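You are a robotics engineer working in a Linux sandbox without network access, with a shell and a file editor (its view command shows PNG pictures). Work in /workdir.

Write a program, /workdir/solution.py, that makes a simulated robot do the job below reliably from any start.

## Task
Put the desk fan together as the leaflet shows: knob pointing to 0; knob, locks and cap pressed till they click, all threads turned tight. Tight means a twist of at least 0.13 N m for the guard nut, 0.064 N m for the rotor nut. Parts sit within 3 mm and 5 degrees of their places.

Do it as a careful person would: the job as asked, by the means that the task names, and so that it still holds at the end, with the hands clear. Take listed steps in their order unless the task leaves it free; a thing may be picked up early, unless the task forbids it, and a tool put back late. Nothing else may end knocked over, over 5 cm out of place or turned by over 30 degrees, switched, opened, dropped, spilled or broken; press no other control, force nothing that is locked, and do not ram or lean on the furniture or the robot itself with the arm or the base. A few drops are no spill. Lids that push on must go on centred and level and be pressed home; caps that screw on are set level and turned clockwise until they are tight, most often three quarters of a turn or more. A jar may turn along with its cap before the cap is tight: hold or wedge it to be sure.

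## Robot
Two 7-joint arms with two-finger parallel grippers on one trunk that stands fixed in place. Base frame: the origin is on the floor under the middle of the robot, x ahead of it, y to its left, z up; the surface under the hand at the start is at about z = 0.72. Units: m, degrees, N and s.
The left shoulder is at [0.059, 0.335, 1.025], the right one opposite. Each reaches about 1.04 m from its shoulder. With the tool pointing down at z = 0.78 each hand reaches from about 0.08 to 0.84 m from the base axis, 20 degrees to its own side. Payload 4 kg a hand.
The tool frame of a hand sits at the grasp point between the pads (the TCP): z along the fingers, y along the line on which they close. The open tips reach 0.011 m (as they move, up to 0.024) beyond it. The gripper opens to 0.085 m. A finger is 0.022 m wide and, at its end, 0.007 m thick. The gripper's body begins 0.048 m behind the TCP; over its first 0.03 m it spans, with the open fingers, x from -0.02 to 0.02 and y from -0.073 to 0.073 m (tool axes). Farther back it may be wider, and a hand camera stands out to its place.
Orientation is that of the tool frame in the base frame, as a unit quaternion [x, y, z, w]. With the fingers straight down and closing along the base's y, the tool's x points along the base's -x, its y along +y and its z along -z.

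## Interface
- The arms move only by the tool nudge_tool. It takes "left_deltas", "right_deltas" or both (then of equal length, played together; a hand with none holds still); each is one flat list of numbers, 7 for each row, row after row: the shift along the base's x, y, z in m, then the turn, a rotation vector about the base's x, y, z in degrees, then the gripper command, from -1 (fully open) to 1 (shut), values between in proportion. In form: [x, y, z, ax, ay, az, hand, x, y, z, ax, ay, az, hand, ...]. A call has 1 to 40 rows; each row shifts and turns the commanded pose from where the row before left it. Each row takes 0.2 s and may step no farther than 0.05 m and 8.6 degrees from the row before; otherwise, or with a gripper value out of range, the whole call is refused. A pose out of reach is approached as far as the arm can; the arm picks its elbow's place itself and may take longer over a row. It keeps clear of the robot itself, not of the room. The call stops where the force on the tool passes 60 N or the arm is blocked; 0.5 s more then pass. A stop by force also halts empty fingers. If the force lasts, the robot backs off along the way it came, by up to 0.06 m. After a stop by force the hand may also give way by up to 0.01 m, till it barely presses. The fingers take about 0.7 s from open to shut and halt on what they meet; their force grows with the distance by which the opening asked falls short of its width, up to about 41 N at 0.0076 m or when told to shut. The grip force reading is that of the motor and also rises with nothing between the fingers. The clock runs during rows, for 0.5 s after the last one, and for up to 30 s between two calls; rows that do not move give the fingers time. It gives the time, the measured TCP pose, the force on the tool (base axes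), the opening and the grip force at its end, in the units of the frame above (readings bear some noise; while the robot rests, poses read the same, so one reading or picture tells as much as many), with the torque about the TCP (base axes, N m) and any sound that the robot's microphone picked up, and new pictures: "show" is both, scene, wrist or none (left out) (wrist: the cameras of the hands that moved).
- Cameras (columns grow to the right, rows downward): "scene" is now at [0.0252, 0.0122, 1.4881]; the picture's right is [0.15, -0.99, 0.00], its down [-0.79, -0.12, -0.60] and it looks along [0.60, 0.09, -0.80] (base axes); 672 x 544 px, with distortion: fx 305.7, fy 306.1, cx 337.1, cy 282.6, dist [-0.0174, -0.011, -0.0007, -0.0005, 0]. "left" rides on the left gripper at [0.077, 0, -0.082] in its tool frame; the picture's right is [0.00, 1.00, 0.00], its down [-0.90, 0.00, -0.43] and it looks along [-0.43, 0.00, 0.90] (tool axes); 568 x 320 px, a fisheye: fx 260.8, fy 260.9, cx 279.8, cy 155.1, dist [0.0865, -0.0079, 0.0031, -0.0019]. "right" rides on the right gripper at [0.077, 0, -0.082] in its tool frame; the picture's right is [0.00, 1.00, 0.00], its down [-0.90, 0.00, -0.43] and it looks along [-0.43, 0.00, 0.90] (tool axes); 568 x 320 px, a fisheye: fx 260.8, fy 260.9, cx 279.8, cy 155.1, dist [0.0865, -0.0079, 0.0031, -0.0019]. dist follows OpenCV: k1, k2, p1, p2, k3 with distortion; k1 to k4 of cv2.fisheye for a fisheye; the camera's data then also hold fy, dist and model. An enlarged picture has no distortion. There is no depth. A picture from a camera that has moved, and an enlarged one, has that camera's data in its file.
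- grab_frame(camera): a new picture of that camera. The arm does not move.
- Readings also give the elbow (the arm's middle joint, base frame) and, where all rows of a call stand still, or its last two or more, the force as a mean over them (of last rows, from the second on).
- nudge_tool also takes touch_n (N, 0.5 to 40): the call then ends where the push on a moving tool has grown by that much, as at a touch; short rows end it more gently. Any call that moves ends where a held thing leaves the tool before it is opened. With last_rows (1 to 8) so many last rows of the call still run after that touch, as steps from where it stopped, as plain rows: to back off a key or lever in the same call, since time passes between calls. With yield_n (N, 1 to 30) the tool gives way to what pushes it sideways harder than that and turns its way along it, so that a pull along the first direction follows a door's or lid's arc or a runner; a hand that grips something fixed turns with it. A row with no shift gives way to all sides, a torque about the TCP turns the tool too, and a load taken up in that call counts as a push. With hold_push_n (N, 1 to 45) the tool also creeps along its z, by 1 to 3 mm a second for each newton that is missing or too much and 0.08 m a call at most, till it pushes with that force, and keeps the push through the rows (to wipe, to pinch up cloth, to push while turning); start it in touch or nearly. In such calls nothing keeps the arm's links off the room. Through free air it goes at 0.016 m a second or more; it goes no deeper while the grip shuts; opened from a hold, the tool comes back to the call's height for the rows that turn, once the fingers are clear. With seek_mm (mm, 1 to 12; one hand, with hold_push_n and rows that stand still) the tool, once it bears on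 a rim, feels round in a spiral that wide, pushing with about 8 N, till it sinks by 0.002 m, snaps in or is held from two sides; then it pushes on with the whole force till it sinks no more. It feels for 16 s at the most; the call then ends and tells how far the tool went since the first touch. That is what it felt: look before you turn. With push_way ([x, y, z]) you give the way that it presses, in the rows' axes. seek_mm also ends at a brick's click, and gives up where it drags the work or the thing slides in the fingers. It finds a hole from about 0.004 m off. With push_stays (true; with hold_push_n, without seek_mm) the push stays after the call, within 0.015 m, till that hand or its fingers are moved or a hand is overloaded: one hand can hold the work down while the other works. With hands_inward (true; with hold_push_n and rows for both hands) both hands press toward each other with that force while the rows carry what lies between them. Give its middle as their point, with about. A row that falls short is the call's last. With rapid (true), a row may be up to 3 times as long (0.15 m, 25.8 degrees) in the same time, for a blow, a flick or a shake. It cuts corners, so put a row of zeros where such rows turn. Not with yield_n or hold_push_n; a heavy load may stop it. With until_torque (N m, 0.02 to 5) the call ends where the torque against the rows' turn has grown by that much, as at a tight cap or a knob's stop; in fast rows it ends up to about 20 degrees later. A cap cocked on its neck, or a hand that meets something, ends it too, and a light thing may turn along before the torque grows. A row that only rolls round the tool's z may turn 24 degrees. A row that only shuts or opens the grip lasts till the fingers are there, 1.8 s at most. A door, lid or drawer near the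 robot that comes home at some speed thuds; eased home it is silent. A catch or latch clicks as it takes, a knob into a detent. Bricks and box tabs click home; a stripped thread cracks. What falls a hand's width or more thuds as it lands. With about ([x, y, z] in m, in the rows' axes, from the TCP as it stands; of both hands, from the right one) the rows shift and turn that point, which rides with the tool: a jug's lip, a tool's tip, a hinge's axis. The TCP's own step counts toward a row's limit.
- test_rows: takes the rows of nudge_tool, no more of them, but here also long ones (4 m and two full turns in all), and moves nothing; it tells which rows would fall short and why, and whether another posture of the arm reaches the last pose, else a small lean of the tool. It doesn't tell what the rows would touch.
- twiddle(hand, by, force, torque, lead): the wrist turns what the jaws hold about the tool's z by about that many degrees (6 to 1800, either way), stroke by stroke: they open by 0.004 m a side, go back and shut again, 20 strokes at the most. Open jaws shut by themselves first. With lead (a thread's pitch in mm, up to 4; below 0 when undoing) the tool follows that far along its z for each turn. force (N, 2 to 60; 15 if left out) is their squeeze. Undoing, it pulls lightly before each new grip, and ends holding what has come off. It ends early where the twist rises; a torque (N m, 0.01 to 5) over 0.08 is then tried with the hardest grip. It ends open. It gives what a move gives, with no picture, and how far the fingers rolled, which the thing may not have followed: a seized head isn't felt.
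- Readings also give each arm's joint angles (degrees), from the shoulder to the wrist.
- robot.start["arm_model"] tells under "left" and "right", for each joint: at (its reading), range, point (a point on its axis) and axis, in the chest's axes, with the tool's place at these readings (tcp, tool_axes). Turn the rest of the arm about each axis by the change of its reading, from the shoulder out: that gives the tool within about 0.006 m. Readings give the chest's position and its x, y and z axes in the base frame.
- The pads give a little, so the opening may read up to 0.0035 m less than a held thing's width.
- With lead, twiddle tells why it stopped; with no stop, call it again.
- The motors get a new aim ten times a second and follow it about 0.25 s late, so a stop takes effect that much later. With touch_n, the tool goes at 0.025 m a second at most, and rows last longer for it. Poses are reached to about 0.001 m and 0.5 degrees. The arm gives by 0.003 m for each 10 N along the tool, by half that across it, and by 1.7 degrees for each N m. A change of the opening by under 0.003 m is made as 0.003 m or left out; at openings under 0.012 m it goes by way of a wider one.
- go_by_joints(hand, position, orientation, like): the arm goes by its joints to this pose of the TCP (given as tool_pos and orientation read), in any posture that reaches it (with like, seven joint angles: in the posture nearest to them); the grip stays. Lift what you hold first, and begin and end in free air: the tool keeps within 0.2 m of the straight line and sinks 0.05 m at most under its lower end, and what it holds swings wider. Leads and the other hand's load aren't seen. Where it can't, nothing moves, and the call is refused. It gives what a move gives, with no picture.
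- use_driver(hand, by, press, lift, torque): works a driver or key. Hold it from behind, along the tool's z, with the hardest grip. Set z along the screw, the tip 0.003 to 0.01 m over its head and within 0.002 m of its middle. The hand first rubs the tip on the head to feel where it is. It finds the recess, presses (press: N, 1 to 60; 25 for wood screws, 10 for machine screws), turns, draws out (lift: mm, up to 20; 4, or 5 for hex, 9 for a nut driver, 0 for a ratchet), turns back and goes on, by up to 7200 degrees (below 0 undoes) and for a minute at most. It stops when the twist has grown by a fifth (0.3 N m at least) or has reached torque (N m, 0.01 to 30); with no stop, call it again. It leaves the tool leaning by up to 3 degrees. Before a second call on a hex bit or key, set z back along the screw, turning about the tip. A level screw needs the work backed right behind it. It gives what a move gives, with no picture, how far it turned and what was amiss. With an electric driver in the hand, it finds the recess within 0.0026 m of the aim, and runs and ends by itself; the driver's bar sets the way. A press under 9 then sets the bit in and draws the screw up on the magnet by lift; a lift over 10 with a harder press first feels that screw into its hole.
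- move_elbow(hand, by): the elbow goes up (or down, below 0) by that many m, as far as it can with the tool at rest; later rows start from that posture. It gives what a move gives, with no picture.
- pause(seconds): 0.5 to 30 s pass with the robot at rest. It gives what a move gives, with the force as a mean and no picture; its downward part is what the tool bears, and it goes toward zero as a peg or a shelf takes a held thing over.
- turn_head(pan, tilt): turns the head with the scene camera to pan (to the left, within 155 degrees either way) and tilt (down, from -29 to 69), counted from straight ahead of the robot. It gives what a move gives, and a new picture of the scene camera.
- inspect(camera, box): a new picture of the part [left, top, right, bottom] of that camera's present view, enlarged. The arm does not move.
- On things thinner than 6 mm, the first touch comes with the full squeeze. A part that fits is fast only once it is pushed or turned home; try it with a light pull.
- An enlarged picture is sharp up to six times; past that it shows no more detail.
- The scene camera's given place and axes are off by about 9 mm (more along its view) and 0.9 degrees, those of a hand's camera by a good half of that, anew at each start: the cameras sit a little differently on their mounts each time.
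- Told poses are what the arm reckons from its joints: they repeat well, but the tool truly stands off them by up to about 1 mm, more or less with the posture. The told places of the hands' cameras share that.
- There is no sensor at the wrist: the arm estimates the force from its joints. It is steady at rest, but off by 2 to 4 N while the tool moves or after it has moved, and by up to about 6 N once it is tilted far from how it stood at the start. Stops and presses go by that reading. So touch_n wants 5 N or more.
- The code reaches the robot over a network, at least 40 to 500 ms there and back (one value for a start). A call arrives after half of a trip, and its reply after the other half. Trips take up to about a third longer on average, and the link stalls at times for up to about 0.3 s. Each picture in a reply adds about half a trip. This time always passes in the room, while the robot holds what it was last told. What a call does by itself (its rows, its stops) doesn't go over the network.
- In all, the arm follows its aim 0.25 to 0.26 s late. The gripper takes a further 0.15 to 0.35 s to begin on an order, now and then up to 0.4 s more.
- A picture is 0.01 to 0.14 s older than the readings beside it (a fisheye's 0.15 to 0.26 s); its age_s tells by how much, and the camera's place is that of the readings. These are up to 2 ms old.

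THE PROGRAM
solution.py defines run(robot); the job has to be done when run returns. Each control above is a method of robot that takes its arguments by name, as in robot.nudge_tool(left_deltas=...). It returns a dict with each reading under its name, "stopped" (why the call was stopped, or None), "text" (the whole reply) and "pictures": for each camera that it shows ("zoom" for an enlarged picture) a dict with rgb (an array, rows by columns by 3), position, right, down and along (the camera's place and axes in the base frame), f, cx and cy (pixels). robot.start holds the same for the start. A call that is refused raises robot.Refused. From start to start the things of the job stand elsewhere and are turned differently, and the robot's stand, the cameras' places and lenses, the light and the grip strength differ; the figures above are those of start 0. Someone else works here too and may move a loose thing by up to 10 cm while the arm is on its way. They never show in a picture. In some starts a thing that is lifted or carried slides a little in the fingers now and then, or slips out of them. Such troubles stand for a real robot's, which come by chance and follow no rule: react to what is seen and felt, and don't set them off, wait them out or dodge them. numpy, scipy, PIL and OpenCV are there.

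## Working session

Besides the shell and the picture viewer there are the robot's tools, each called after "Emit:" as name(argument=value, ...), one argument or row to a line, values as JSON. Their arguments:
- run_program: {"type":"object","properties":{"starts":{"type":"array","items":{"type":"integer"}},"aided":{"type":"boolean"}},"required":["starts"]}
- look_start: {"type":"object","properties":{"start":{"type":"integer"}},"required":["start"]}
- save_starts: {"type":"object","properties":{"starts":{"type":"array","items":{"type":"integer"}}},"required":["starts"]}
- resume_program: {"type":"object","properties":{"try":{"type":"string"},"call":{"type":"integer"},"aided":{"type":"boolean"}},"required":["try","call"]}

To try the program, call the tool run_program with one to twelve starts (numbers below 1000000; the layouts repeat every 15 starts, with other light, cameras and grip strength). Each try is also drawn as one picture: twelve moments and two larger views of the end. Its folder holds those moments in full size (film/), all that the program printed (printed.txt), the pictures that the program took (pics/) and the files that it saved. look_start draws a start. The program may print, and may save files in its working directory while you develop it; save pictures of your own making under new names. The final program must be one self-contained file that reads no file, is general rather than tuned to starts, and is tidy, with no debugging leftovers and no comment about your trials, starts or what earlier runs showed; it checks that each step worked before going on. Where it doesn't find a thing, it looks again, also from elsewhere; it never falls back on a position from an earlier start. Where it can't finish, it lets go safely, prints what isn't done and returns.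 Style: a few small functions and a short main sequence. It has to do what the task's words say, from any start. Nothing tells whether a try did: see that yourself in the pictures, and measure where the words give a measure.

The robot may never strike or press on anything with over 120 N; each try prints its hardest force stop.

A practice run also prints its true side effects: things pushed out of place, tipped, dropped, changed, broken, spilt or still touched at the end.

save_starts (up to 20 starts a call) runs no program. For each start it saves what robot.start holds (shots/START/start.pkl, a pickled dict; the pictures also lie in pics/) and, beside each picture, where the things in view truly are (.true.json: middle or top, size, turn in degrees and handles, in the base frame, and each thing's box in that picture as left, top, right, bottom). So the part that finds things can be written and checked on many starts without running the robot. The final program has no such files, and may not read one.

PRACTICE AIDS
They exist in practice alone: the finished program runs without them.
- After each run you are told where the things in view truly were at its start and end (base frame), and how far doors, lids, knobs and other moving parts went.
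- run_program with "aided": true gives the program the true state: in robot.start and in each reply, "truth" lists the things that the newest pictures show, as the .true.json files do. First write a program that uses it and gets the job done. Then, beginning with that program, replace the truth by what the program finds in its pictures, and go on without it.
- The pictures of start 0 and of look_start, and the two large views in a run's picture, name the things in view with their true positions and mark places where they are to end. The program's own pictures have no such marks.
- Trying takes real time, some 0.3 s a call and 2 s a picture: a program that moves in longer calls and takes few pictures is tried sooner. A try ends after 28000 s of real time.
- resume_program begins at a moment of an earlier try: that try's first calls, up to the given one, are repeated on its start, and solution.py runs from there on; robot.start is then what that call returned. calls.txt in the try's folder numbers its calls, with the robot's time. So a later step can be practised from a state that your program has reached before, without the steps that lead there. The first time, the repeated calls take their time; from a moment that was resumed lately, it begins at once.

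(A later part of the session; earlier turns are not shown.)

```bash
cd /workdir/runs; grep -h -v '^  #\|^fit' 013*/log.txt | sed 's/tilt (0.0,0.0)//g'; grep -h 'go_by\|reach' 013*/log.txt | cut -c1-400 | sed 's/{.*}//'
```

```text
mount left 3 [ 0.289   0.2716 -5.4718 -2.2477  1.9355  5.196 ] (606.1,129.7,720.0) yaw -31.8  [[-0.2, 0.0, 0.6], [0.1, -0.1, -0.2], [0.1, 0.1, -0.4]]
mount right 8 [-1.6118  4.4619 -1.8189 -5.7011  0.4171  5.477 ] (606.4,129.0,720.0) yaw -31.7  [[-0.1, 0.1, -0.1], [0.1, -0.1, -0.3], [-0.2, 0.1, 0.7], [-0.2, -0.1, 0.1], [0.1, 0.1, -0.1], [0.4, 0.0, -0.2], [0.0, -0.5, 0.4], [0.0, 0.3, -0.3]]
survey rear guard (559.3,365.8,723.9) yaw -0.7  [0.39, 0.3, 0.28, 0.27, 0.26]
survey front guard (555.4,-168.2,720.0) yaw -0.3  [0.55, 0.52, 0.28, 0.24, 0.23]
survey rotor (748.5,396.8,723.9) yaw 44.9  [0.59, 0.22, 0.11, 0.1, 0.08]
survey guard nut (704.4,276.4,724.0) yaw -0.2  [0.69, 0.68, 0.42, 0.41, 0.33]
survey cap (794.6,-239.4,720.0) yaw 0.0  [0.69, 0.64, 0.34, 0.29]
survey knob (771.8,-70.2,720.0) yaw -41.4  [0.72, 0.66, 0.34, 0.0, 0.0]
survey rotor nut (776.0,275.3,724.0) yaw -0.1  [0.76, 0.75]
survey lock (751.6,-294.7,720.0) yaw -0.0  [0.72, 0.64, 0.64, 0.63, 0.62]
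survey lock (675.6,-91.7,720.0) yaw -0.0  [0.64, 0.64, 0.63, 0.62, 0.61]
survey lock (719.1,-131.6,720.0) yaw 0.0  [0.64, 0.62, 0.61, 0.42, 0.4]
survey lock (612.5,-297.0,723.9) yaw -0.0  [0.62, 0.4, 0.38, 0.27, 0.27]
trays (634.9,363.3,718.6) yaw 89.4  (617.5,-476.9,720.0) yaw 0.1  scene [-15.2765 -29.1937  20.9765   0.       0.       0.    ]
=== survey call 47 t=106
mount left 8 [ 3.3825 -2.5122  4.645  -6.6518 10.9367 -0.1039] (553.8,80.8,720.0) yaw -246.5  [[-0.4, 0.1, 0.5], [0.1, -0.1, -0.1], [0.2, 0.4, -0.6], [-0.3, 0.4, 0.4], [1.2, -1.1, 0.1], [-0.5, 0.6, -0.6], [-0.7, -0.2, 0.0], [0.4, -0.1, 0.4]]
mount right 5 [ 4.4107  0.8075 10.4004  5.9145 -3.3059  7.0441] (554.0,79.8,720.0) yaw -246.7  [[-0.6, -0.0, 0.3], [0.4, 0.1, -0.2], [0.6, -0.1, 0.3], [-0.6, -0.4, 0.3], [0.2, 0.4, -0.6]]
survey rear guard (532.4,374.5,724.2) yaw -1.1  [0.77, 0.32, 0.32, 0.31, 0.29]
survey front guard (548.9,-171.2,724.3) yaw -0.6  [0.8, 0.78, 0.31, 0.27, 0.24]
survey rotor (732.5,406.2,724.1) yaw 43.9  [0.74, 0.18, 0.11, 0.09, 0.07]
survey guard nut (684.0,283.3,724.0) yaw -0.6  [0.88, 0.73, 0.38, 0.37, 0.32]
survey cap (728.3,-217.2,724.0) yaw -0.0  [0.89, 0.89, 0.32]
survey knob (692.1,-80.5,724.0) yaw -231.0  [0.86, 0.86, 0.4, 0.39, 0.01]
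survey rotor nut (759.0,281.7,724.0) yaw -0.6  [0.85, 0.83]
survey lock (720.6,-278.6,724.0) yaw 0.0  [0.77, 0.68, 0.68, 0.68, 0.67]
survey lock (756.8,-171.5,724.0) yaw 0.0  [0.68, 0.68, 0.68, 0.67, 0.67]
survey lock (734.9,-138.0,724.0) yaw -0.0  [0.68, 0.68, 0.67, 0.67, 0.45]
survey lock (735.3,-90.9,724.0) yaw 0.0  [0.68, 0.67, 0.45, 0.45, 0.45]
trays (618.6,371.4,721.5) yaw 88.9  (635.2,-172.3,721.5) yaw 89.3  scene [-11.3593  -6.0983   0.7434   0.       0.       0.    ]
=== survey call 37 t=72
  #2 8s go_by l  p=[380.0,500.2,1039.6] h=29.8 F=[0.2,-0.8,0.4] T=[0.1,0.01,0.11] w=85.0 g=0.1 q=[-29,8,-1,98,0,73,-2]
  #4 16s go_by r  p=[379.7,-499.6,1039.6] h=-30.1 F=[1.1,-0.2,-2.3] T=[0.06,0.28,-0.08] w=85.0 g=0.1 q=[-33,8,-5,98,1,73,-3]
  #31 73s go_by l  p=[380.3,500.4,1039.8] h=29.9 F=[0.7,-1.3,1.3] T=[0.21,-0.06,0.02] w=85.0 g=0.0 q=[-29,8,-1,98,0,73,-2]
  #2 7s go_by l  p=[380.2,500.2,1039.4] h=30.0 F=[1.3,-0.3,0.3] T=[0.0,0.23,0.14] w=85.2 g=0.1 q=[-32,9,-4,98,0,73,-2]
  #4 15s go_by r  p=[380.1,-499.6,1040.2] h=-30.0 F=[-0.6,0.7,0.8] T=[-0.01,-0.01,0.09] w=85.2 g=0.0 q=[-28,8,0,98,0,73,-2]
  #27 56s go_by l  p=[379.6,499.6,1040.4] h=30.1 F=[1.8,-0.7,0.7] T=[0.22,0.32,-0.01] w=85.2 g=0.1 q=[-29,8,-1,99,0,73,-2]
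```

```bash
cd /workdir/dev; ls -la; cat b.sh; wc -l p*.py harness.py; cat p0_head.py p1_models.py
```

```text
total 144
drwxr-xr-x 2 agent agent 4096 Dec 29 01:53 .
drwxr-xr-x 7 agent agent 4096 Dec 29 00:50 ..
-rwxr-xr-x 1 agent agent  209 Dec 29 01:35 b.sh
-rw-r--r-- 1 agent agent  176 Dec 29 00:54 calL0.npy
-rw-r--r-- 1 agent agent  176 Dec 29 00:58 calL1.npy
-rw-r--r-- 1 agent agent  176 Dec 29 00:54 calR0.npy
-rw-r--r-- 1 agent agent  176 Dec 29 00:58 calR1.npy
-rw-r--r-- 1 agent agent  574 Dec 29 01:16 dbg.py
-rw-r--r-- 1 agent agent 1624 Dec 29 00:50 e1.py
-rw-r--r-- 1 agent agent 2193 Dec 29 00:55 e2.py
-rw-r--r-- 1 agent agent  889 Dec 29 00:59 e3.py
-rw-r--r-- 1 agent agent  671 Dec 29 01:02 e4.py
-rw-r--r-- 1 agent agent  842 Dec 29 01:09 e5.py
-rw-r--r-- 1 agent agent  981 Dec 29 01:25 e6.py
-rw-r--r-- 1 agent agent 1968 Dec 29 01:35 e7.py
-rw-r--r-- 1 agent agent  116 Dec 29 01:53 e8.py
-rw-r--r-- 1 agent agent 4915 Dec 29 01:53 harness.py
-rw-r--r-- 1 agent agent 3278 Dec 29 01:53 ld.py
-rw-r--r-- 1 agent agent 4410 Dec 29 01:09 lib0.py
-rwxr-xr-x 1 agent agent   44 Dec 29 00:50 mk.sh
-rw-r--r-- 1 agent agent  474 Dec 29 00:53 mont.py
-rw-r--r-- 1 agent agent 4290 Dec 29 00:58 off.py
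-rw-r--r-- 1 agent agent 1846 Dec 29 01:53 p0_head.py
-rw-r--r-- 1 agent agent 7183 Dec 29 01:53 p1_models.py
-rw-r--r-- 1 agent agent 6794 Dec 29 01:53 p2_vision.py
-rw-r--r-- 1 agent agent 3352 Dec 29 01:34 p2b_search.py
-rw-r--r-- 1 agent agent 7276 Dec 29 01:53 p3_arm.py
-rw-r--r-- 1 agent agent 2364 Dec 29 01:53 p4_calib.py
-rw-r--r-- 1 agent agent 5356 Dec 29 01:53 p5_bench.py
#!/bin/bash
cd /workdir/dev; cat p[0-9]*.py harness.py "$@" > /workdir/solution.py; cd /tmp; python3 -m pyflakes /workdir/solution.py 2>/dev/null | head; python3 -c "exec(open('/workdir/solution.py').read())"
   76 p0_head.py
  129 p1_models.py
  127 p2_vision.py
   61 p2b_search.py
  154 p3_arm.py
   44 p4_calib.py
  106 p5_bench.py
   86 harness.py
  783 total
"""Puts the desk fan together, in the order of its leaflet.

Every part is known by the shape of its edges. The hand cameras, first calibrated on the fan's
base, find a part before it is gripped, measure it in the fingers and check it once it is placed.
Lengths are in metres and angles in degrees; the drawings of the parts are in millimetres.
"""
from collections import namedtuple
from functools import cache
from itertools import product

import cv2
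import numpy as np
from scipy.optimize import least_squares
from scipy.spatial.transform import Rotation

MM = 0.001
TABLE = 0.72
UP = np.array([0.0, 0.0, 1.0])
RNG = np.random.default_rng(0)


class Trouble(Exception):
    """A step that could not be done."""


# ---------------------------------------------------------------- poses

def pose(at=(0, 0, 0), yaw=0.0):
    """The upright pose at a place, as a 4 x 4 matrix."""
    return twist([*at, 0, 0, np.radians(yaw)])


def twist(six):
    """The pose for a shift and a rotation vector."""
    out = np.eye(4)
    out[:3, :3], out[:3, 3] = Rotation.from_rotvec(six[3:]).as_matrix(), six[:3]
    return out


def moved(frame, points):
    return np.asarray(points) @ frame[:3, :3].T + frame[:3, 3]


def raised(frame, height):
    return pose(UP * height) @ frame


def inv(frame):
    return np.linalg.inv(frame)


def unit(vectors):
    return vectors / (np.linalg.norm(vectors, axis=-1, keepdims=True) + 1e-12)


def wrap(angle, period=360):
    return (angle + period / 2) % period - period / 2


def bearing(vector):
    return np.degrees(np.arctan2(vector[1], vector[0]))


def yaw_of(frame):
    return bearing(frame[:, 1]) - 90


def tilt_of(frame):
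    return np.degrees(np.arccos(np.clip(frame[2, 2], -1, 1)))


def apart(a, b):
    """The level distance between two poses."""
    return np.linalg.norm(a[:2, 3] - b[:2, 3])




# ---------------------------------------------------------------- drawings of the parts

BLUE, YELLOW, RED, INK = (-0.7, 0, 0.7), (0.7, 0, -0.7), (0.8, -0.4, -0.4), (1, 0, -0.3)


def edge(points, outward, z, fillet=0.0, facing=1, tone=(0, 0, 0)):
    """Rows of: a point on a level edge, the normals of its wall and face, rounding, colour."""
    rows = np.zeros((len(points), 13))
    rows[:, :2], rows[:, 2], rows[:, 3:5] = np.multiply(points, MM), z * MM, outward
    rows[:, 8], rows[:, 9], rows[:, 10:] = facing, fillet * MM, np.multiply(tone, facing)
    return rows


def spokes(count, start=0.0, span=360.0):
    angles = np.radians(start + span * (np.arange(count) + 0.5) / count)
    return np.c_[np.cos(angles), np.sin(angles)]


def circle(radius, z, count=48, hole=False, at=(0, 0), arc=(0, 360), **kind):
    out = spokes(count, *arc)
    return edge(out * radius + at, -out if hole else out, z, **kind)


def box(half_x, half_y, z, count=12, corner=1.0, hole=False, at=(0, 0), **kind):
    half, along = np.array([half_x, half_y]), np.linspace(-1, 1, count)[:, None]
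    out = np.repeat(spokes(4, -45).round(), count, axis=0)
    points = out * half + np.tile(along, (4, 1)) * abs(out[:, ::-1]) * (half - corner)
    return edge(points + at, -out if hole else out, z, **kind)


def outline(corners, z, parts=1, **kind):
    """The edge of a polygon whose corners go clockwise round its matter."""
    corners = np.c_[corners, z * np.ones(len(corners))]
    sides = np.roll(corners, -1, axis=0) - corners
    points = np.vstack([corners + sides * (part + 0.5) / parts for part in range(parts)])
    outward = np.tile(unit(sides[:, :2])[:, ::-1] * [-1, 1], (parts, 1))
    return edge(points[:, :2], outward, points[:, 2], **kind)


def fluted(radius, depth, lobes, z, phase, **kind):
    angles = 2 * np.pi * np.arange(8 * lobes) / (8 * lobes)
    reach = radius - depth * (1 - np.cos(lobes * (angles - np.radians(phase)))) / 2
    return outline((np.c_[np.cos(angles), np.sin(angles)] * reach[:, None])[::-1], z, **kind)


def dots(points, z):
    return np.c_[points, np.full(len(points), z)] * MM


class Shape:
    """A thing's edges, its colours, the drums that hide them, and the turn after which it repeats."""

    def __init__(self, name, edges, marks=(), drums=((0, 0, 0),), period=0):
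        self.name, self.edges, self.marks = name, np.vstack(edges), marks
        self.drums, self.period = drums, period
        self.radius = np.linalg.norm(self.edges[:, :2], axis=1).max()
        self.height = self.edges[:, 2].max()
        self.hull = np.vstack([self.edges[:, :3]] + [dots(spokes(16) * radius, z) for radius, *ends
                                                     in drums for z in np.linspace(*ends, 3)])


CORNERS = spokes(4) * 107
STEM = (0, -122)
FIGURES = [
    [-8, 231, -21, 238, -30, 252, -34, 269, -34, 297, -30, 312, -20, 326, -9, 330, 8, 330, 19, 324,
     29, 311, 33, 292, 32, 267, 28, 249, 21, 238, 8, 232],
    [-2, 248, 8, 252, 12, 270, 11, 302, 8, 309, 2, 314, -9, 309, -13, 294, -12, 258, -9, 252],
    [208, 96, 208, 112, 229, 113, 229, 173, 208, 162, 207, 176, 231, 194, 252, 194, 252, 113,
     272, 112, 272, 96],
    [216, -129, 216, -110, 256, -70, 261, -58, 252, -46, 242, -49, 235, -59, 216, -56, 224, -38,
     240, -30, 259, -30, 271, -34, 282, -50, 281, -69, 274, -80, 243, -112, 284, -114, 284, -129]]
BLADE = np.array([
    (23.8, -7.6, 6.5), (23.2, 7.4, 15.9), (31.4, 14.2, 17.1), (41.6, 26, 18.1), (53.9, 43.1, 18.9),
    (61, 44.7, 17.7), (70.6, 41.3, 15.7), (78.9, 22, 11.7), (81.4, 8.7, 9), (81.7, -6.5, 6),
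    (73.6, -17.3, 3.9), (66, -21.4, 3), (58.6, -20.9, 3), (47.4, -17.6, 3.4)])

DIGITS = Shape("digits", [outline(np.reshape(figure, (-1, 2)) / 10 + STEM, 28.2, 2, tone=INK)
                          for figure in FIGURES], drums=[(41, 28, 100)], period=360)
SHAFT = Shape("shaft", [circle(11.5, 115, 32), circle(7, 122.3, 24), box(3.7, 3.7, 147.2, 5, 1),
                        circle(2.4, 156, 12)], drums=[(7, 115, 122), (4, 122, 147), (2.8, 147, 156)])
BASE = Shape(
    "base", [box(74.8, 109.8, 28, 24, 32, at=(0, -40), fillet=4, tone=BLUE),
             box(74.8, 109.8, 0, 24, 32, at=(0, -40), fillet=3, facing=-1, tone=BLUE),
             circle(40.9, 100, 64, fillet=2.2), box(15.8, 15.8, 104.4, 10, 2), DIGITS.edges[::2],
             SHAFT.edges[::2]],
    [("blue", dots(spokes(12) * (62, 90) + (0, -40), 28)), ("pale", dots(spokes(8) * 30, 100))],
    [(41, 28, 100), (12, 100, 114), *SHAFT.drums], 360)
TRAY = Shape("tray", [box(119.5, 194.5, 12, 50, 12), box(117, 192, 12, 50, 12, hole=True)],
             period=180)
REAR_GUARD = Shape(
    "rear guard", [circle(97, 44, 96), circle(92, 44, 96, hole=True), circle(97, 32, facing=-1),
                   circle(35.8, 4.6), box(16.2, 16.2, 4.6, 12, 2, hole=True),
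                   *[circle(8.9, 43.5, 16, at=at, arc=(bearing(at) - 90, 180)) for at in CORNERS],
                   *[circle(1.8, 58, 6, at=at) for at in CORNERS]],
    [("pale", dots(spokes(12) * 94.5, 44))], period=90)
FRONT_GUARD = Shape(
    "front guard", [circle(96.8, 9.2, 96, tone=BLUE, fillet=0.01),
                    circle(96.8, 0, 96, tone=BLUE, facing=-1),
                    circle(25.9, 42.2, fillet=1.5), circle(12, 49, 32),
                    *[circle(3.1, 5.2, 10, at=at, hole=True) for at in CORNERS],
                    *[circle(9.3, 5.2, 20, at=at, arc=(bearing(at) - 110, 220), tone=BLUE, fillet=0.01)
                      for at in CORNERS]],
    [("pale", dots(spokes(6) * 16, 42))], [(26, 28, 42), (13, 42, 48.5)], 90)
ROTOR = Shape(
    "rotor", [circle(20.9, 25.3, 64, fillet=1), box(4.2, 4.2, 25.3, 8, hole=True),
              *[outline(moved(pose(yaw=yaw), BLADE)[:, :2], BLADE[:, 2], 3, tone=BLUE)
                for yaw in range(0, 360, 90)]],
    [("blue", dots(np.r_[spokes(4) * 14, spokes(4, -35) * 55], 15))], [(21, 0, 25)], 90)
GUARD_NUT = Shape(
    "guard nut", [fluted(23.4, 2.3, 12, 14, 15), circle(13.35, 14, hole=True),
                  circle(23.9, 1.3, facing=-1, tone=BLUE)],
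    [("blue", dots(spokes(8) * 17.5, 14))], period=30)
ROTOR_NUT = Shape("rotor nut", [fluted(13.1, 1.8, 8, 16, 22.5), circle(14, 0.5, facing=-1)],
                  [("pale", dots(spokes(8) * 7, 16))], period=45)
KNOB = Shape(
    "knob", [fluted(13.45, 0.6, 18, 15.9, 10)[::2], circle(14.1, 0, facing=-1),
             box(1.2, 4.95, 16.5, 10, 0.4, at=(0, 6.9), tone=RED)],
    [("red", dots([(0, 4), (0, 7), (0, 10)], 16.5)), ("pale", dots(spokes(5, 135, 270) * 8, 16))],
    period=360)
LOCK = Shape("lock", [circle(7.4, 14.6, 32), circle(7.8, 14, 24, fillet=0.01, tone=YELLOW),
                      circle(7.8, 0, facing=-1, tone=YELLOW)], [("yellow", dots(spokes(4) * 4, 15))])
CAP = Shape("cap", [circle(20.1, 12.8, 32), circle(20.6, 12, 24, fillet=0.01, tone=BLUE),
                    circle(20.6, 0, facing=-1, tone=BLUE)],
            [("blue", dots(np.r_[spokes(4) * 15, spokes(4) * 5], 13))])
PIN = Shape("pin", [circle(1.8, 8.8, 16), circle(9.3, 0, 32, arc=(-65, 220), tone=BLUE, fillet=0.01),
                    circle(96.8, 4, 24, at=-CORNERS[0], arc=(22, 46), tone=BLUE, fillet=0.01)],
            drums=[(3, 0, 8)])
```

```bash
cd /workdir/dev; cat p2_vision.py p2b_search.py
```

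```text
# ---------------------------------------------------------------- seeing

class View:
    """An undistorted picture with the pose of its camera, corrected for the way it is mounted."""

    def __init__(self, picture, mount=np.zeros(6), blocked=None):
        self.told = camera_pose(picture)
        self.camera = self.told @ twist(mount)
        self.focal, self.centre = picture["f"], np.array([picture["cx"], picture["cy"]])
        self.rgb, self.blocked = picture["rgb"], blocked
        self.light = cv2.GaussianBlur(self.rgb.astype(np.float32), (0, 0), 0.8) + 25
        self.paints = paints(self)

    def project(self, points):
        local = moved(inv(self.camera), points)
        return local[..., :2] / np.maximum(local[..., 2:], MM) * self.focal + self.centre

    def shows(self, points):
        pixels = self.project(points)
        inside = ((pixels > 3) & (pixels < np.array(self.light.shape[1::-1]) - 4)).all(axis=-1)
        return inside & ~self.blocked(points, self.camera[:3, 3]) if self.blocked else inside


def camera_pose(picture):
    out = pose(picture["position"])
    axes = np.array([picture["right"], picture["down"], picture["along"]]).T
    out[:3, :3] = Rotation.from_matrix(axes).as_matrix()
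    return out


def sample(image, pixels):
    return cv2.remap(image, pixels.astype(np.float32), None, cv2.INTER_LINEAR,
                     borderMode=cv2.BORDER_REPLICATE)


def hidden(points, eye, drums):
    """Which points lie behind one of the upright drums (radius, bottom, top)."""
    out = np.zeros(len(points), bool)
    ray = eye - points
    nearest = -(points[:, :2] * ray[:, :2]).sum(1) / ((ray[:, :2] ** 2).sum(1) + 1e-12)
    for radius, bottom, top in np.multiply(drums, MM):
        ends = (np.array([[bottom], [top]]) - points[:, 2]) / (ray[:, 2] + 1e-12)
        first, last = np.maximum(ends.min(0), 0), ends.max(0)
        closest = points[:, :2] + ray[:, :2] * np.clip(nearest, first, last)[:, None]
        out |= (last > first) & (np.linalg.norm(closest, axis=1) < radius - 0.5 * MM)
    return out


def visible_edges(view, shape, where, anywhere=False):
    """The edge points of a shape that the view should show, their directions and colours."""
    eye = moved(inv(where), view.camera[:3, 3])
    points, wall, face, fillet, tones = np.split(shape.edges, [3, 6, 9, 10], axis=1)
    along, ray = np.cross(wall, face), eye - points
    sides = ((ray * wall).sum(1) > 0).astype(int) + ((ray * face).sum(1) > 0)
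    bulge = unit(np.cross(along, ray))
    bulge *= np.sign((bulge * (wall + face)).sum(1, keepdims=True))
    keep = ((sides == 1) | (sides == 2) & (fillet[:, 0] == 0)) & ~hidden(points, eye, shape.drums)
    points = moved(where, points + fillet * (bulge - wall - face))
    keep &= anywhere or view.shows(points)
    return points[keep], along[keep] @ where[:3, :3].T, tones[keep]


def across_edges(view, points, along):
    """The directions across edges, in space and in the picture, and the pixels in a metre there."""
    normals = unit(np.cross(points - view.camera[:3, 3], along))
    ahead, across = (view.project(points + way * MM) - view.project(points)
                     for way in (along, normals))
    square = unit(ahead)[:, ::-1] * [1, -1]
    scale = (across * square).sum(1) / MM
    return normals, square * np.sign(scale)[:, None], abs(scale)


def edge_candidates(view, shape, where, span, count=6):
    """The visible edge points, their normals, and the picture's edges near: offsets, strengths."""
    points, along, tones = visible_edges(view, shape, where)
    normals, square, scale = across_edges(view, points, along)
    if not len(points):
        return points, normals, np.zeros((0, count)), np.zeros((0, count))
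    half = int(min(span * scale.max(), 200)) + 5
    grid = view.project(points)[:, None] + np.arange(-half, half + 1)[:, None] * square[:, None]
    ahead = square[:, None, ::-1] * [1, -1]
    profile = np.mean([sample(view.light, grid + s * ahead) for s in range(-2, 3)], axis=0)
    change = (profile[:, 2:] - profile[:, :-2]) / 2 / cv2.blur(profile, (13, 1))[:, 1:-1]
    tint = (cv2.blur(change, (7, 1)) * tones[:, None]).sum(2)
    fitting = np.where(tones.any(1)[:, None], np.clip(tint / 0.012, 0, 1), 1)
    slope = np.linalg.norm(change, axis=2)
    before, middle, after = slope[:, :-2], slope[:, 1:-1], slope[:, 2:]
    peaks = np.where((middle > before) & (middle >= after), middle * fitting[:, 1:-1], 0)
    fine = np.clip((before - after) / (2 * (before - 2 * middle + after) - 1e-9), -0.5, 0.5)
    best = np.argsort(-peaks, axis=1)[:, :count]
    offsets = (best - half + 2 + np.take_along_axis(fine, best, 1)) / scale[:, None]
    peaks = np.take_along_axis(peaks, best, 1) ** 2
    return points, normals, offsets, peaks / (peaks + 0.025 ** 2)


Fit = namedtuple("Fit", "pose score")


def fit(views, shape, guess, spread, about=None, starts=120):
    """The pose near a guess at which a shape's edges lie best on those of some pictures.

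    spread: how far off the guess may be, in mm and degrees along the axes of the frame `about`.
    """
    about = guess if about is None else about
    spread = np.r_[np.multiply(spread[:3], MM), np.radians(spread[3:])]
    grain = max(np.linalg.norm(guess[:3, 3] - views[0].camera[:3, 3]) / views[0].focal, 0.25 * MM)
    state, where = np.zeros(6), guess
    for share, count in ((1, starts), (0.25, starts // 4), (0, 1)):
        span = share * np.linalg.norm(spread * [1, 1, 0.7, *[shape.radius / 2] * 3]) * 0.7 + 2 * grain
        seen = [edge_candidates(view, shape, where, 3 * span) for view in views]
        points, normals, offsets, strengths = map(np.concatenate, zip(*seen))
        if len(points) < 10:
            return Fit(guess, 0.0)
        jacobian = np.c_[normals @ about[:3, :3],
                         np.cross(points - about[:3, 3], normals) @ about[:3, :3]] * spread
        steps = RNG.normal(size=(count, 6)) * share * (np.arange(count) > 0)[:, None]
        for slack in np.r_[np.geomspace(span / 2, grain, 7), grain, grain]:
            misses = offsets - (steps @ jacobian.T)[..., None]
            votes = strengths / (1 + (misses / slack / 1.5) ** 2) ** 2
            weight, miss = votes.max(2), np.take_along_axis(misses, votes.argmax(2)[..., None], 2)
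            pull = (weight[..., None] * jacobian).swapaxes(1, 2) / (3 * slack) ** 2
            steps += np.linalg.solve(pull @ jacobian + np.eye(6),
                                     pull @ miss - (state + steps)[..., None])[..., 0]
        best = np.argmax(weight.mean(1) - 0.004 * ((state + steps) ** 2).sum(1))
        state = state + steps[best]
        where = about @ twist(state * spread) @ inv(about) @ guess
    return Fit(where, weight.mean() * np.mean([colour_match(view, shape, where) for view in views]))


def paints(view):
    """Maps of how blue, yellow, red or pale each pixel is, from 0 to 1."""
    red, green, blue = cv2.split(view.light)
    more = lambda a, b, least: np.clip(((a - b) / (a + b) - least) / 0.07, 0, 1)
    maps = {"blue": more(blue, red, 0.07), "yellow": more(green, blue, 0.09)}
    maps["red"] = more(red, green, 0.08) * (1 - maps["yellow"])
    maps["pale"] = (1 - np.max(list(maps.values()), axis=0)) * np.clip((green - 90) / 40, 0, 1)
    return maps


def colour_match(view, shape, where):
    match = 1.0
    for paint, marks in shape.marks:
        points = moved(where, marks)
        shown = view.shows(points) & ~hidden(marks, moved(inv(where), view.camera[:3, 3]),
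                                             shape.drums)
        if shown.any():
            match *= sample(view.paints[paint], view.project(points[shown])[None]).mean()
    return match


def search(view, shape, middle, reach, count=5, doubt=1):
    """The likeliest poses of a shape that stands within reach of a point, fitted, best first."""
    step = max(shape.radius / 20, 1.2 * MM)
    size = 2 * int(reach / step) + 1
    corners = np.float32([(0, 0), (1, 0), (1, 1), (0, 1)]) * (size - 1)
    shift = lambda cells: np.c_[(np.array(cells) - size // 2) * step, np.zeros(len(cells))]
    blot = np.ones((int(step * view.focal / np.linalg.norm(middle - view.camera[:3, 3])) + 1,) * 2)
    slopes = [cv2.Sobel(np.log(view.light), -1, *order, scale=1 / 8) for order in ((1, 0), (0, 1))]

    @cache
    def response(tone, sector):
        x, y = np.cos(sector * np.pi / 8), np.sin(sector * np.pi / 8)
        across, along = x * slopes[0] + y * slopes[1], x * slopes[1] - y * slopes[0]
        power = np.maximum(across @ np.float32(tone), 0) ** 2 if any(tone) else (across ** 2).sum(2)
        return cv2.dilate(power / (power + 4 * (along ** 2).sum(2) + 0.02 ** 2), blot)

    def swept(image, point):
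        warp = cv2.getPerspectiveTransform(corners, np.float32(view.project(point + shift(corners))))
        return cv2.warpPerspective(image, warp, (size, size), flags=cv2.WARP_INVERSE_MAP)

    best, yaws = np.zeros((size, size)), np.zeros((size, size))
    for yaw in range(0, shape.period or 1, 6 if shape.radius > 0.03 else 10):
        where = pose(middle, yaw)
        points, along, tones = (part[::len(shape.edges) // 70 + 1]
                                for part in visible_edges(view, shape, where, anywhere=True))
        sectors = np.round(bearing(across_edges(view, points, along)[1].T) / 22.5) % 16
        score = sum(swept(response(tuple(tone), sector), point)
                    for point, tone, sector in zip(points, tones, sectors)) / len(points)
        for paint, marks in shape.marks:
            score *= sum(swept(view.paints[paint], mark) for mark in moved(where, marks)) / len(marks)
        yaws[score > best], best = yaw, np.maximum(best, score)
    peaks = best * (best == cv2.dilate(best, np.ones((9, 9))))
    finds = []
    for row, column in zip(*np.unravel_index(np.argsort(-peaks, axis=None)[:count], peaks.shape)):
        if peaks[row, column] > 0.4 * peaks.max():
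            guess = pose(middle + shift([(column, row)])[0], yaws[row, column])
            finds.append(fit([view], shape, guess, (step / MM, step / MM, doubt, 0, 0, 4), starts=40))
    return sorted(finds, key=lambda find: -find.score)
```

```bash
cd /workdir/dev; cat p3_arm.py p4_calib.py p5_bench.py
```

```text
# ---------------------------------------------------------------- the arms

OPEN = 0.085
HIGH = TABLE + 0.25


def tool_pose(at, heading, lean=0.0):
    """Fingers down, the camera's side towards a heading, the fingers leaning towards that side."""
    out = pose(at)
    out[:3, :3] = Rotation.from_euler("ZXY", [heading, 180, lean], degrees=True).as_matrix()
    return out


def heading_of(tool):
    return bearing(tool[:, 1]) + 90


def tip_reach(width):
    """How far the fingertips stand beyond the grasp point at an opening."""
    return np.sqrt(0.05715 ** 2 - (width / 2 - 0.0053) ** 2) - 0.0324


def hand_boxes(width):
    """The lower and upper corners of boxes round the fingers, the body and the camera."""
    gap, tip = width / 2 / MM, tip_reach(width) / MM
    finger = np.array([[(-11, gap, tip - 18), (11, gap + 8, tip)],
                       [(-13, gap, tip - 42), (13, gap + 17, tip - 18)],
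                       [(-20, gap - 5, -78), (20, gap + 32, tip - 42)]])
    other = finger.copy()
    other[:, :, 1] = -finger[:, ::-1, 1]
    rest = [[(-20, -40, -78), (20, 40, -48)], [(-45, -45, -310), (45, 45, -78)],
            [(40, -48, -125), (105, 48, -75)]]
    return np.concatenate([finger, other, rest]) * MM


def behind_hand(tool, width, points, eye):
    """Which points the fingers or the gripper's body hide from an eye."""
    eye, points = moved(inv(tool), eye), moved(inv(tool), points)
    ends = (hand_boxes(width)[:7, :, None] - eye) / (points - eye + 1e-12)
    enter, leave = ends.min(1).max(-1), ends.max(1).min(-1)
    return ((enter < leave) & (enter < 1) & (leave > 0)).any(0)


class Arm:
    """One arm with its gripper and camera."""

    def __init__(self, robot, side):
        self.robot, self.side, self.sign = robot, side, 1 if side == "left" else -1
        self.shoulder = np.array([0.059, 0.335 * self.sign, 1.025])
        self.note(robot.start)
        self.lens = robot.start["pictures"][side]
        self.eye = inv(self.tool) @ camera_pose(self.lens)
        self.mount, self.opening = np.zeros(6), OPEN

    def note(self, reply):
        read = lambda name: reply[f"{self.side}_{name}"]
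        self.reply, self.width, self.force = reply, read("grip_width"), np.array(read("force"))
        self.tool = pose(read("tool_pos"))
        self.tool[:3, :3] = Rotation.from_quat(read("orientation")).as_matrix()
        return reply

    def roll(self, tool):
        """How far a pose is turned from facing away from the shoulder."""
        return wrap(heading_of(tool) - bearing(tool[:3, 3] - self.shoulder))

    def strain(self, tool):
        """0 for an easy pose, 1 near the end of the arm's reach or of a joint's range."""
        wrist = moved(tool, (0, 0, -0.31)) - self.shoulder
        stretch = np.linalg.norm(wrist)
        bend = np.degrees(np.arccos(wrist @ tool[:3, 2] / stretch)) - np.interp(
            stretch, (0.3, 0.5, 0.68, 0.735), (86, 56, 26, 0))
        return max(0, (stretch - 0.66) / 0.06, (0.38 - stretch) / 0.08, (bend - 85) / 22,
                   (abs(self.roll(tool)) - 60) / 90)

    def play(self, rows, **options):
        command = 1 - 2 * np.clip(self.opening, 0, OPEN) / OPEN
        for first in range(0, len(rows), 40):
            flat = [float(value) for row in rows[first:first + 40] for value in (*row, command)]
            if self.note(self.robot.nudge_tool(**{f"{self.side}_deltas": flat}, **options))["stopped"]:
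                break
        return self.reply["stopped"]

    def path(self, start, goal, step):
        """Poses along the straight way between two, turning the way that the wrist allows."""
        shift = goal[:3, 3] - start[:3, 3]
        turn = self.roll(goal) - self.roll(start) + wrap(
            bearing(goal[:3, 3] - self.shoulder) - bearing(start[:3, 3] - self.shoulder))
        swing = Rotation.from_matrix((inv(start) @ pose(yaw=-turn) @ goal)[:3, :3]).as_rotvec()
        angle = abs(turn) + np.degrees(np.linalg.norm(swing))
        count = int(max(np.linalg.norm(shift) / step, angle / 8)) + 1
        return [pose(start[:3, 3] + share * shift, share * turn) @ pose(-start[:3, 3]) @ start
                @ twist([0, 0, 0, *share * swing]) for share in np.linspace(0, 1, count + 1)]

    def move(self, goal, step=0.035, **options):
        """Goes straight to a pose, by steps of that length. Tells why it stopped, if it did."""
        path = self.path(self.tool, goal, step)
        rows = [[*(b - a)[:3, 3], *Rotation.from_matrix((b @ inv(a))[:3, :3]).as_rotvec(degrees=True)]
                for a, b in zip(path, path[1:])]
        return self.play(rows + [[0] * 6], **options)

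    def settle(self, goal, step=0.035):
        """Goes to a pose through free air, and takes out what is left of the error."""
        for _ in range(3):
            self.move(goal, step)
            miss = inv(goal) @ self.tool
            if np.linalg.norm(miss[:3, 3]) < 0.3 * MM and abs(miss[:3, :3] - np.eye(3)).max() < 0.004:
                break

    def travel(self, goal, height=HIGH, step=0.035):
        """Rises, crosses over to a pose and comes down on it."""
        if self.tool[2, 3] < height - 0.005:
            self.move(raised(self.tool, height - self.tool[2, 3]), step)
        if goal[2, 3] < height - 0.005:
            self.move(raised(goal, height - goal[2, 3]), step)
        self.move(goal, step)

    def park(self):
        """Goes aside, and there puts the elbow back where it is of most use."""
        aside = tool_pose((0.38, 0.5 * self.sign, HIGH + 0.07), 30 * self.sign)
        if apart(self.tool, aside) > 0.02:
            self.travel(aside)
            self.note(self.robot.go_by_joints(
                hand=self.side, position=aside[:3, 3].tolist(), like=[-10, 10, -25, 100, 5, 70, 0],
                orientation=Rotation.from_matrix(aside[:3, :3]).as_quat().tolist()))

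    def grip(self, opening):
        self.opening = opening
        self.play([[0] * 6])

    def aimed(self, point, distance, heading, lean):
        """The pose in which the camera looks at a point from a distance."""
        tool = tool_pose((0, 0, 0), heading, lean)
        return pose(point - moved(tool @ self.eye, (0, 0, distance))) @ tool

    def view(self, point, radius):
        """An enlarged picture of the surroundings of a point."""
        lens, local = self.lens, moved(inv(self.tool @ self.eye @ twist(self.mount)), point)
        angle = np.arctan2(np.linalg.norm(local[:2]), local[2])
        bent = angle * np.polyval([*lens["dist"][::-1], 1], angle ** 2)
        middle = lens["f"] * bent * unit(local[:2]) + (lens["cx"], lens["cy"])
        half = np.clip(lens["f"] * np.arctan(radius / np.linalg.norm(local)), 35, 190)
        tool, width = self.tool, self.width
        return View(zoom(self.robot, self.side, middle, half, lens), self.mount,
                    lambda points, eye: behind_hand(tool, width, points, eye))


def zoom(robot, camera, middle, half, lens):
    size = np.array(lens["rgb"].shape[1::-1])
    middle = np.clip(middle, (half, 10), size - (half, 10))
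    reach = np.array([half, min(half / 2, middle[1], size[1] - middle[1])])
    frame = np.clip([middle - reach, middle + reach], 0, size)
    return robot.inspect(camera=camera, box=frame.ravel().tolist())["pictures"]["zoom"]


# ---------------------------------------------------------------- calibration

SPOT = pose((0.012, -0.11, 0.028))


def solve_mount(sightings, base):
    """The camera's mount and the base's pose that best explain where its digits were seen."""
    def misses(values):
        where = base @ SPOT @ twist([*values[6:8], 0, 0, 0, values[8]])
        errors = [inv(where) @ told @ twist(values[:6]) @ seen for told, seen in sightings]
        return np.r_[values[:6] / np.repeat([0.006, 0.01], 3),
                     np.ravel([[*error[:3, 3] / (0.4 * MM), yaw_of(error) / 0.15] for error in errors])]

    values = least_squares(misses, np.zeros(9), x_scale=MM).x
    return values[:6], base @ SPOT @ twist([*values[6:8], 0, 0, 0, values[8]]) @ inv(SPOT)


def calibrate(arm, base):
    """Finds how a hand's camera is mounted, from the digits on the base seen from many sides."""
    sightings = []
    for roll, lean, distance, aside in (
            (0, 25, 0.34, 0), (-45, 25, 0.27, 0.09), (-80, 5, 0.27, -0.09), (-135, 0, 0.28, 0),
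            (0, 5, 0.27, -0.1), (0, 30, 0.27, 0.1), (0, 20, 0.27, -0.1), (135, 0, 0.28, 0),
            (80, 5, 0.27, 0.09), (45, 25, 0.27, -0.09)):
        spot = (base @ SPOT)[:3, 3]
        goal = arm.aimed(spot, distance, bearing(spot - arm.shoulder) + roll, lean) @ pose((0, aside, 0))
        goal = raised(goal, max(TABLE + 0.19 - goal[2, 3], 0))
        eye = (inv(base) @ goal @ arm.eye)[:3, 3]
        if arm.strain(goal) > 1 or hidden(DIGITS.edges[:, :3], eye, BASE.drums).mean() > 0.3:
            continue
        arm.move(goal)
        view = arm.view(spot, 0.075 if sightings else 0.14)
        rough = (fit([view], BASE, base, (6, 6, 6, 0.5, 0.5, 1.5), base @ SPOT) if sightings
                 else search(view, BASE, base[:3, 3], 0.06, doubt=6)[0])
        seen = fit([view], DIGITS, rough.pose, (1, 1, 3, 0.5, 0.5, 1), rough.pose @ SPOT)
        if seen.score > 0.5:
            sightings.append((view.told, inv(view.camera) @ seen.pose @ SPOT))
            arm.mount, base = solve_mount(sightings, base)
    if len(sightings) < 3:
        raise Trouble(f"the {arm.side} camera does not see the base")
    log('mount', arm.side, len(sightings), arm.mount * 1000, pstr(base), np.round([(inv(base @ SPOT) @ t @ twist(arm.mount) @ s)[:3, 3] * 1000 for t, s in sightings], 1).tolist())  #DBG
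    return base


# ---------------------------------------------------------------- the bench

PARTS = (REAR_GUARD, FRONT_GUARD, ROTOR, GUARD_NUT, CAP, KNOB, ROTOR_NUT, LOCK, LOCK, LOCK, LOCK)
AREAS = [np.array([0.6, y, TABLE]) for y in (0.02, 0.36, -0.32)]


class Thing:
    def __init__(self, shape, where):
        self.shape, self.pose = shape, where


def gap_to_boxes(frame, boxes, points):
    local = moved(inv(frame), points)[:, None]
    return np.maximum(boxes[:, 0] - local, local - boxes[:, 1]).max(2).min(initial=1)


class Bench:
    """What is known of the table: the fan so far, the trays and the loose parts."""

    def __init__(self, robot):
        self.robot, self.arms = robot, [Arm(robot, "left"), Arm(robot, "right")]
        self.base, self.trays, self.loose, self.mounted = None, [], [], []
        self.scene_mount = np.zeros(6)

    def take(self, arm):
        """Gives an arm the room: the other goes aside."""
        for other in self.arms:
            if other is not arm:
                other.park()
        return arm

    def nearest(self, where):
        return min(self.arms, key=lambda arm: np.linalg.norm(where[:3, 3] - arm.shoulder))

    def scene_views(self):
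        self.take(None)
        lens = self.robot.turn_head(pan=0, tilt=50)["pictures"]["scene"]
        whole = View(lens, self.scene_mount)
        return [View(zoom(self.robot, "scene", whole.project(area), 0.27 * lens["f"]
                          / np.linalg.norm(area - lens["position"]), lens), self.scene_mount)
                for area in AREAS]

    def floor(self, point):
        """The height of what lies under a point: the table, or the floor of a tray."""
        inside = [(abs(moved(inv(tray), point))[:2] < (0.118, 0.193)).all() for tray in self.trays]
        return TABLE + 0.004 * any(inside)

    def obstacles(self, skip=None):
        things = [(TRAY, tray) for tray in self.trays] + [(BASE, self.base)]
        things += [(shape, self.base @ seat) for shape, seat in self.mounted]
        things += [(thing.shape, thing.pose) for thing in self.loose if thing is not skip]
        return np.vstack([moved(where, shape.hull) for shape, where in things])

    def room(self, tool, width, points):
        """The hand's least distance from some points, the table and what stands behind the trays."""
        boxes = hand_boxes(width)
        corners = moved(tool, np.array([list(product(*box.T)) for box in boxes]))
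        height = corners[..., 2] - TABLE
        back = max(moved(tray, TRAY.hull)[:, 0].max() for tray in self.trays) + 0.025
        behind = (back + 0.2 * height - corners[..., 0])[height < 0.28].min(initial=1)
        near = points[np.linalg.norm(points - tool[:3, 3], axis=1) < 0.2]
        return min(gap_to_boxes(tool, boxes, near), behind, height[6:].min() - 0.015)

    def free(self, find, shape):
        """Whether a find is clear of the fan and of the parts that are known."""
        inside = (abs(moved(inv(self.base), find.pose[:3, 3])[:2] - (0, -0.04)) < (0.08, 0.115)).all()
        return not inside and all(
            apart(find.pose, thing.pose) > max(shape.radius, 0.75 * thing.shape.radius) + 0.005
            for thing in self.loose)

    def sight(self, view, shape, point, reach):
        """Where a picture shows a loose part of some shape near a point, the surest first."""
        point = np.r_[point[:2], TABLE + 0.003]
        finds = []
        for find in search(view, shape, point, reach, 8):
            eye, at = view.camera[:3, 3], find.pose[:3, 3]
            drop = (at - eye) * (self.floor(at) - at[2]) / (at - eye)[2]
            finds.append(fit([view], shape, pose(drop) @ find.pose, (1, 1, 0.7, 0, 0, 1), starts=20))
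        return sorted((find for find in finds if self.free(find, shape)), key=lambda find: -find.score)

    def survey(self):
        """Finds the base, calibrates all cameras on it, and finds the trays and the parts."""
        views = self.scene_views()
        best = lambda finds: max(finds, key=lambda find: find.score)
        _, view, found = max(((find.score, view, find) for view, area in zip(views, AREAS)
                              for find in search(view, BASE, area, 0.26, doubt=10)), key=lambda x: x[0])
        self.base = pose([*found.pose[:2, 3], TABLE], yaw_of(found.pose))
        for arm in self.arms:
            self.base = calibrate(self.take(arm), self.base)
        seen = fit([view], BASE, found.pose, (2, 2, 8, 0, 0, 1))
        shift = self.base[:3, 3] - seen.pose[:3, 3]
        self.scene_mount[:3] = shift @ view.told[:3, :3]
        for view in views:
            view.camera = view.told @ twist(self.scene_mount)
        self.trays = [best(search(view, TRAY, area, 0.15, doubt=2)).pose
                      for view, area in zip(views[1:], AREAS[1:])]
        finds = {shape: [find for view, area in zip(views, AREAS)
                         for find in self.sight(view, shape, area, 0.26)] for shape in set(PARTS)}
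        for shape in PARTS:
            left = [find for find in finds[shape] if self.free(find, shape)]
            if left:
                self.loose.append(Thing(shape, best(left).pose))
                log('survey', shape.name, pstr(best(left).pose), sorted([round(float(f.score), 2) for f in left])[::-1][:5])  #DBG
        log('trays', *map(pstr, self.trays), 'scene', self.scene_mount * 1000)  #DBG
```

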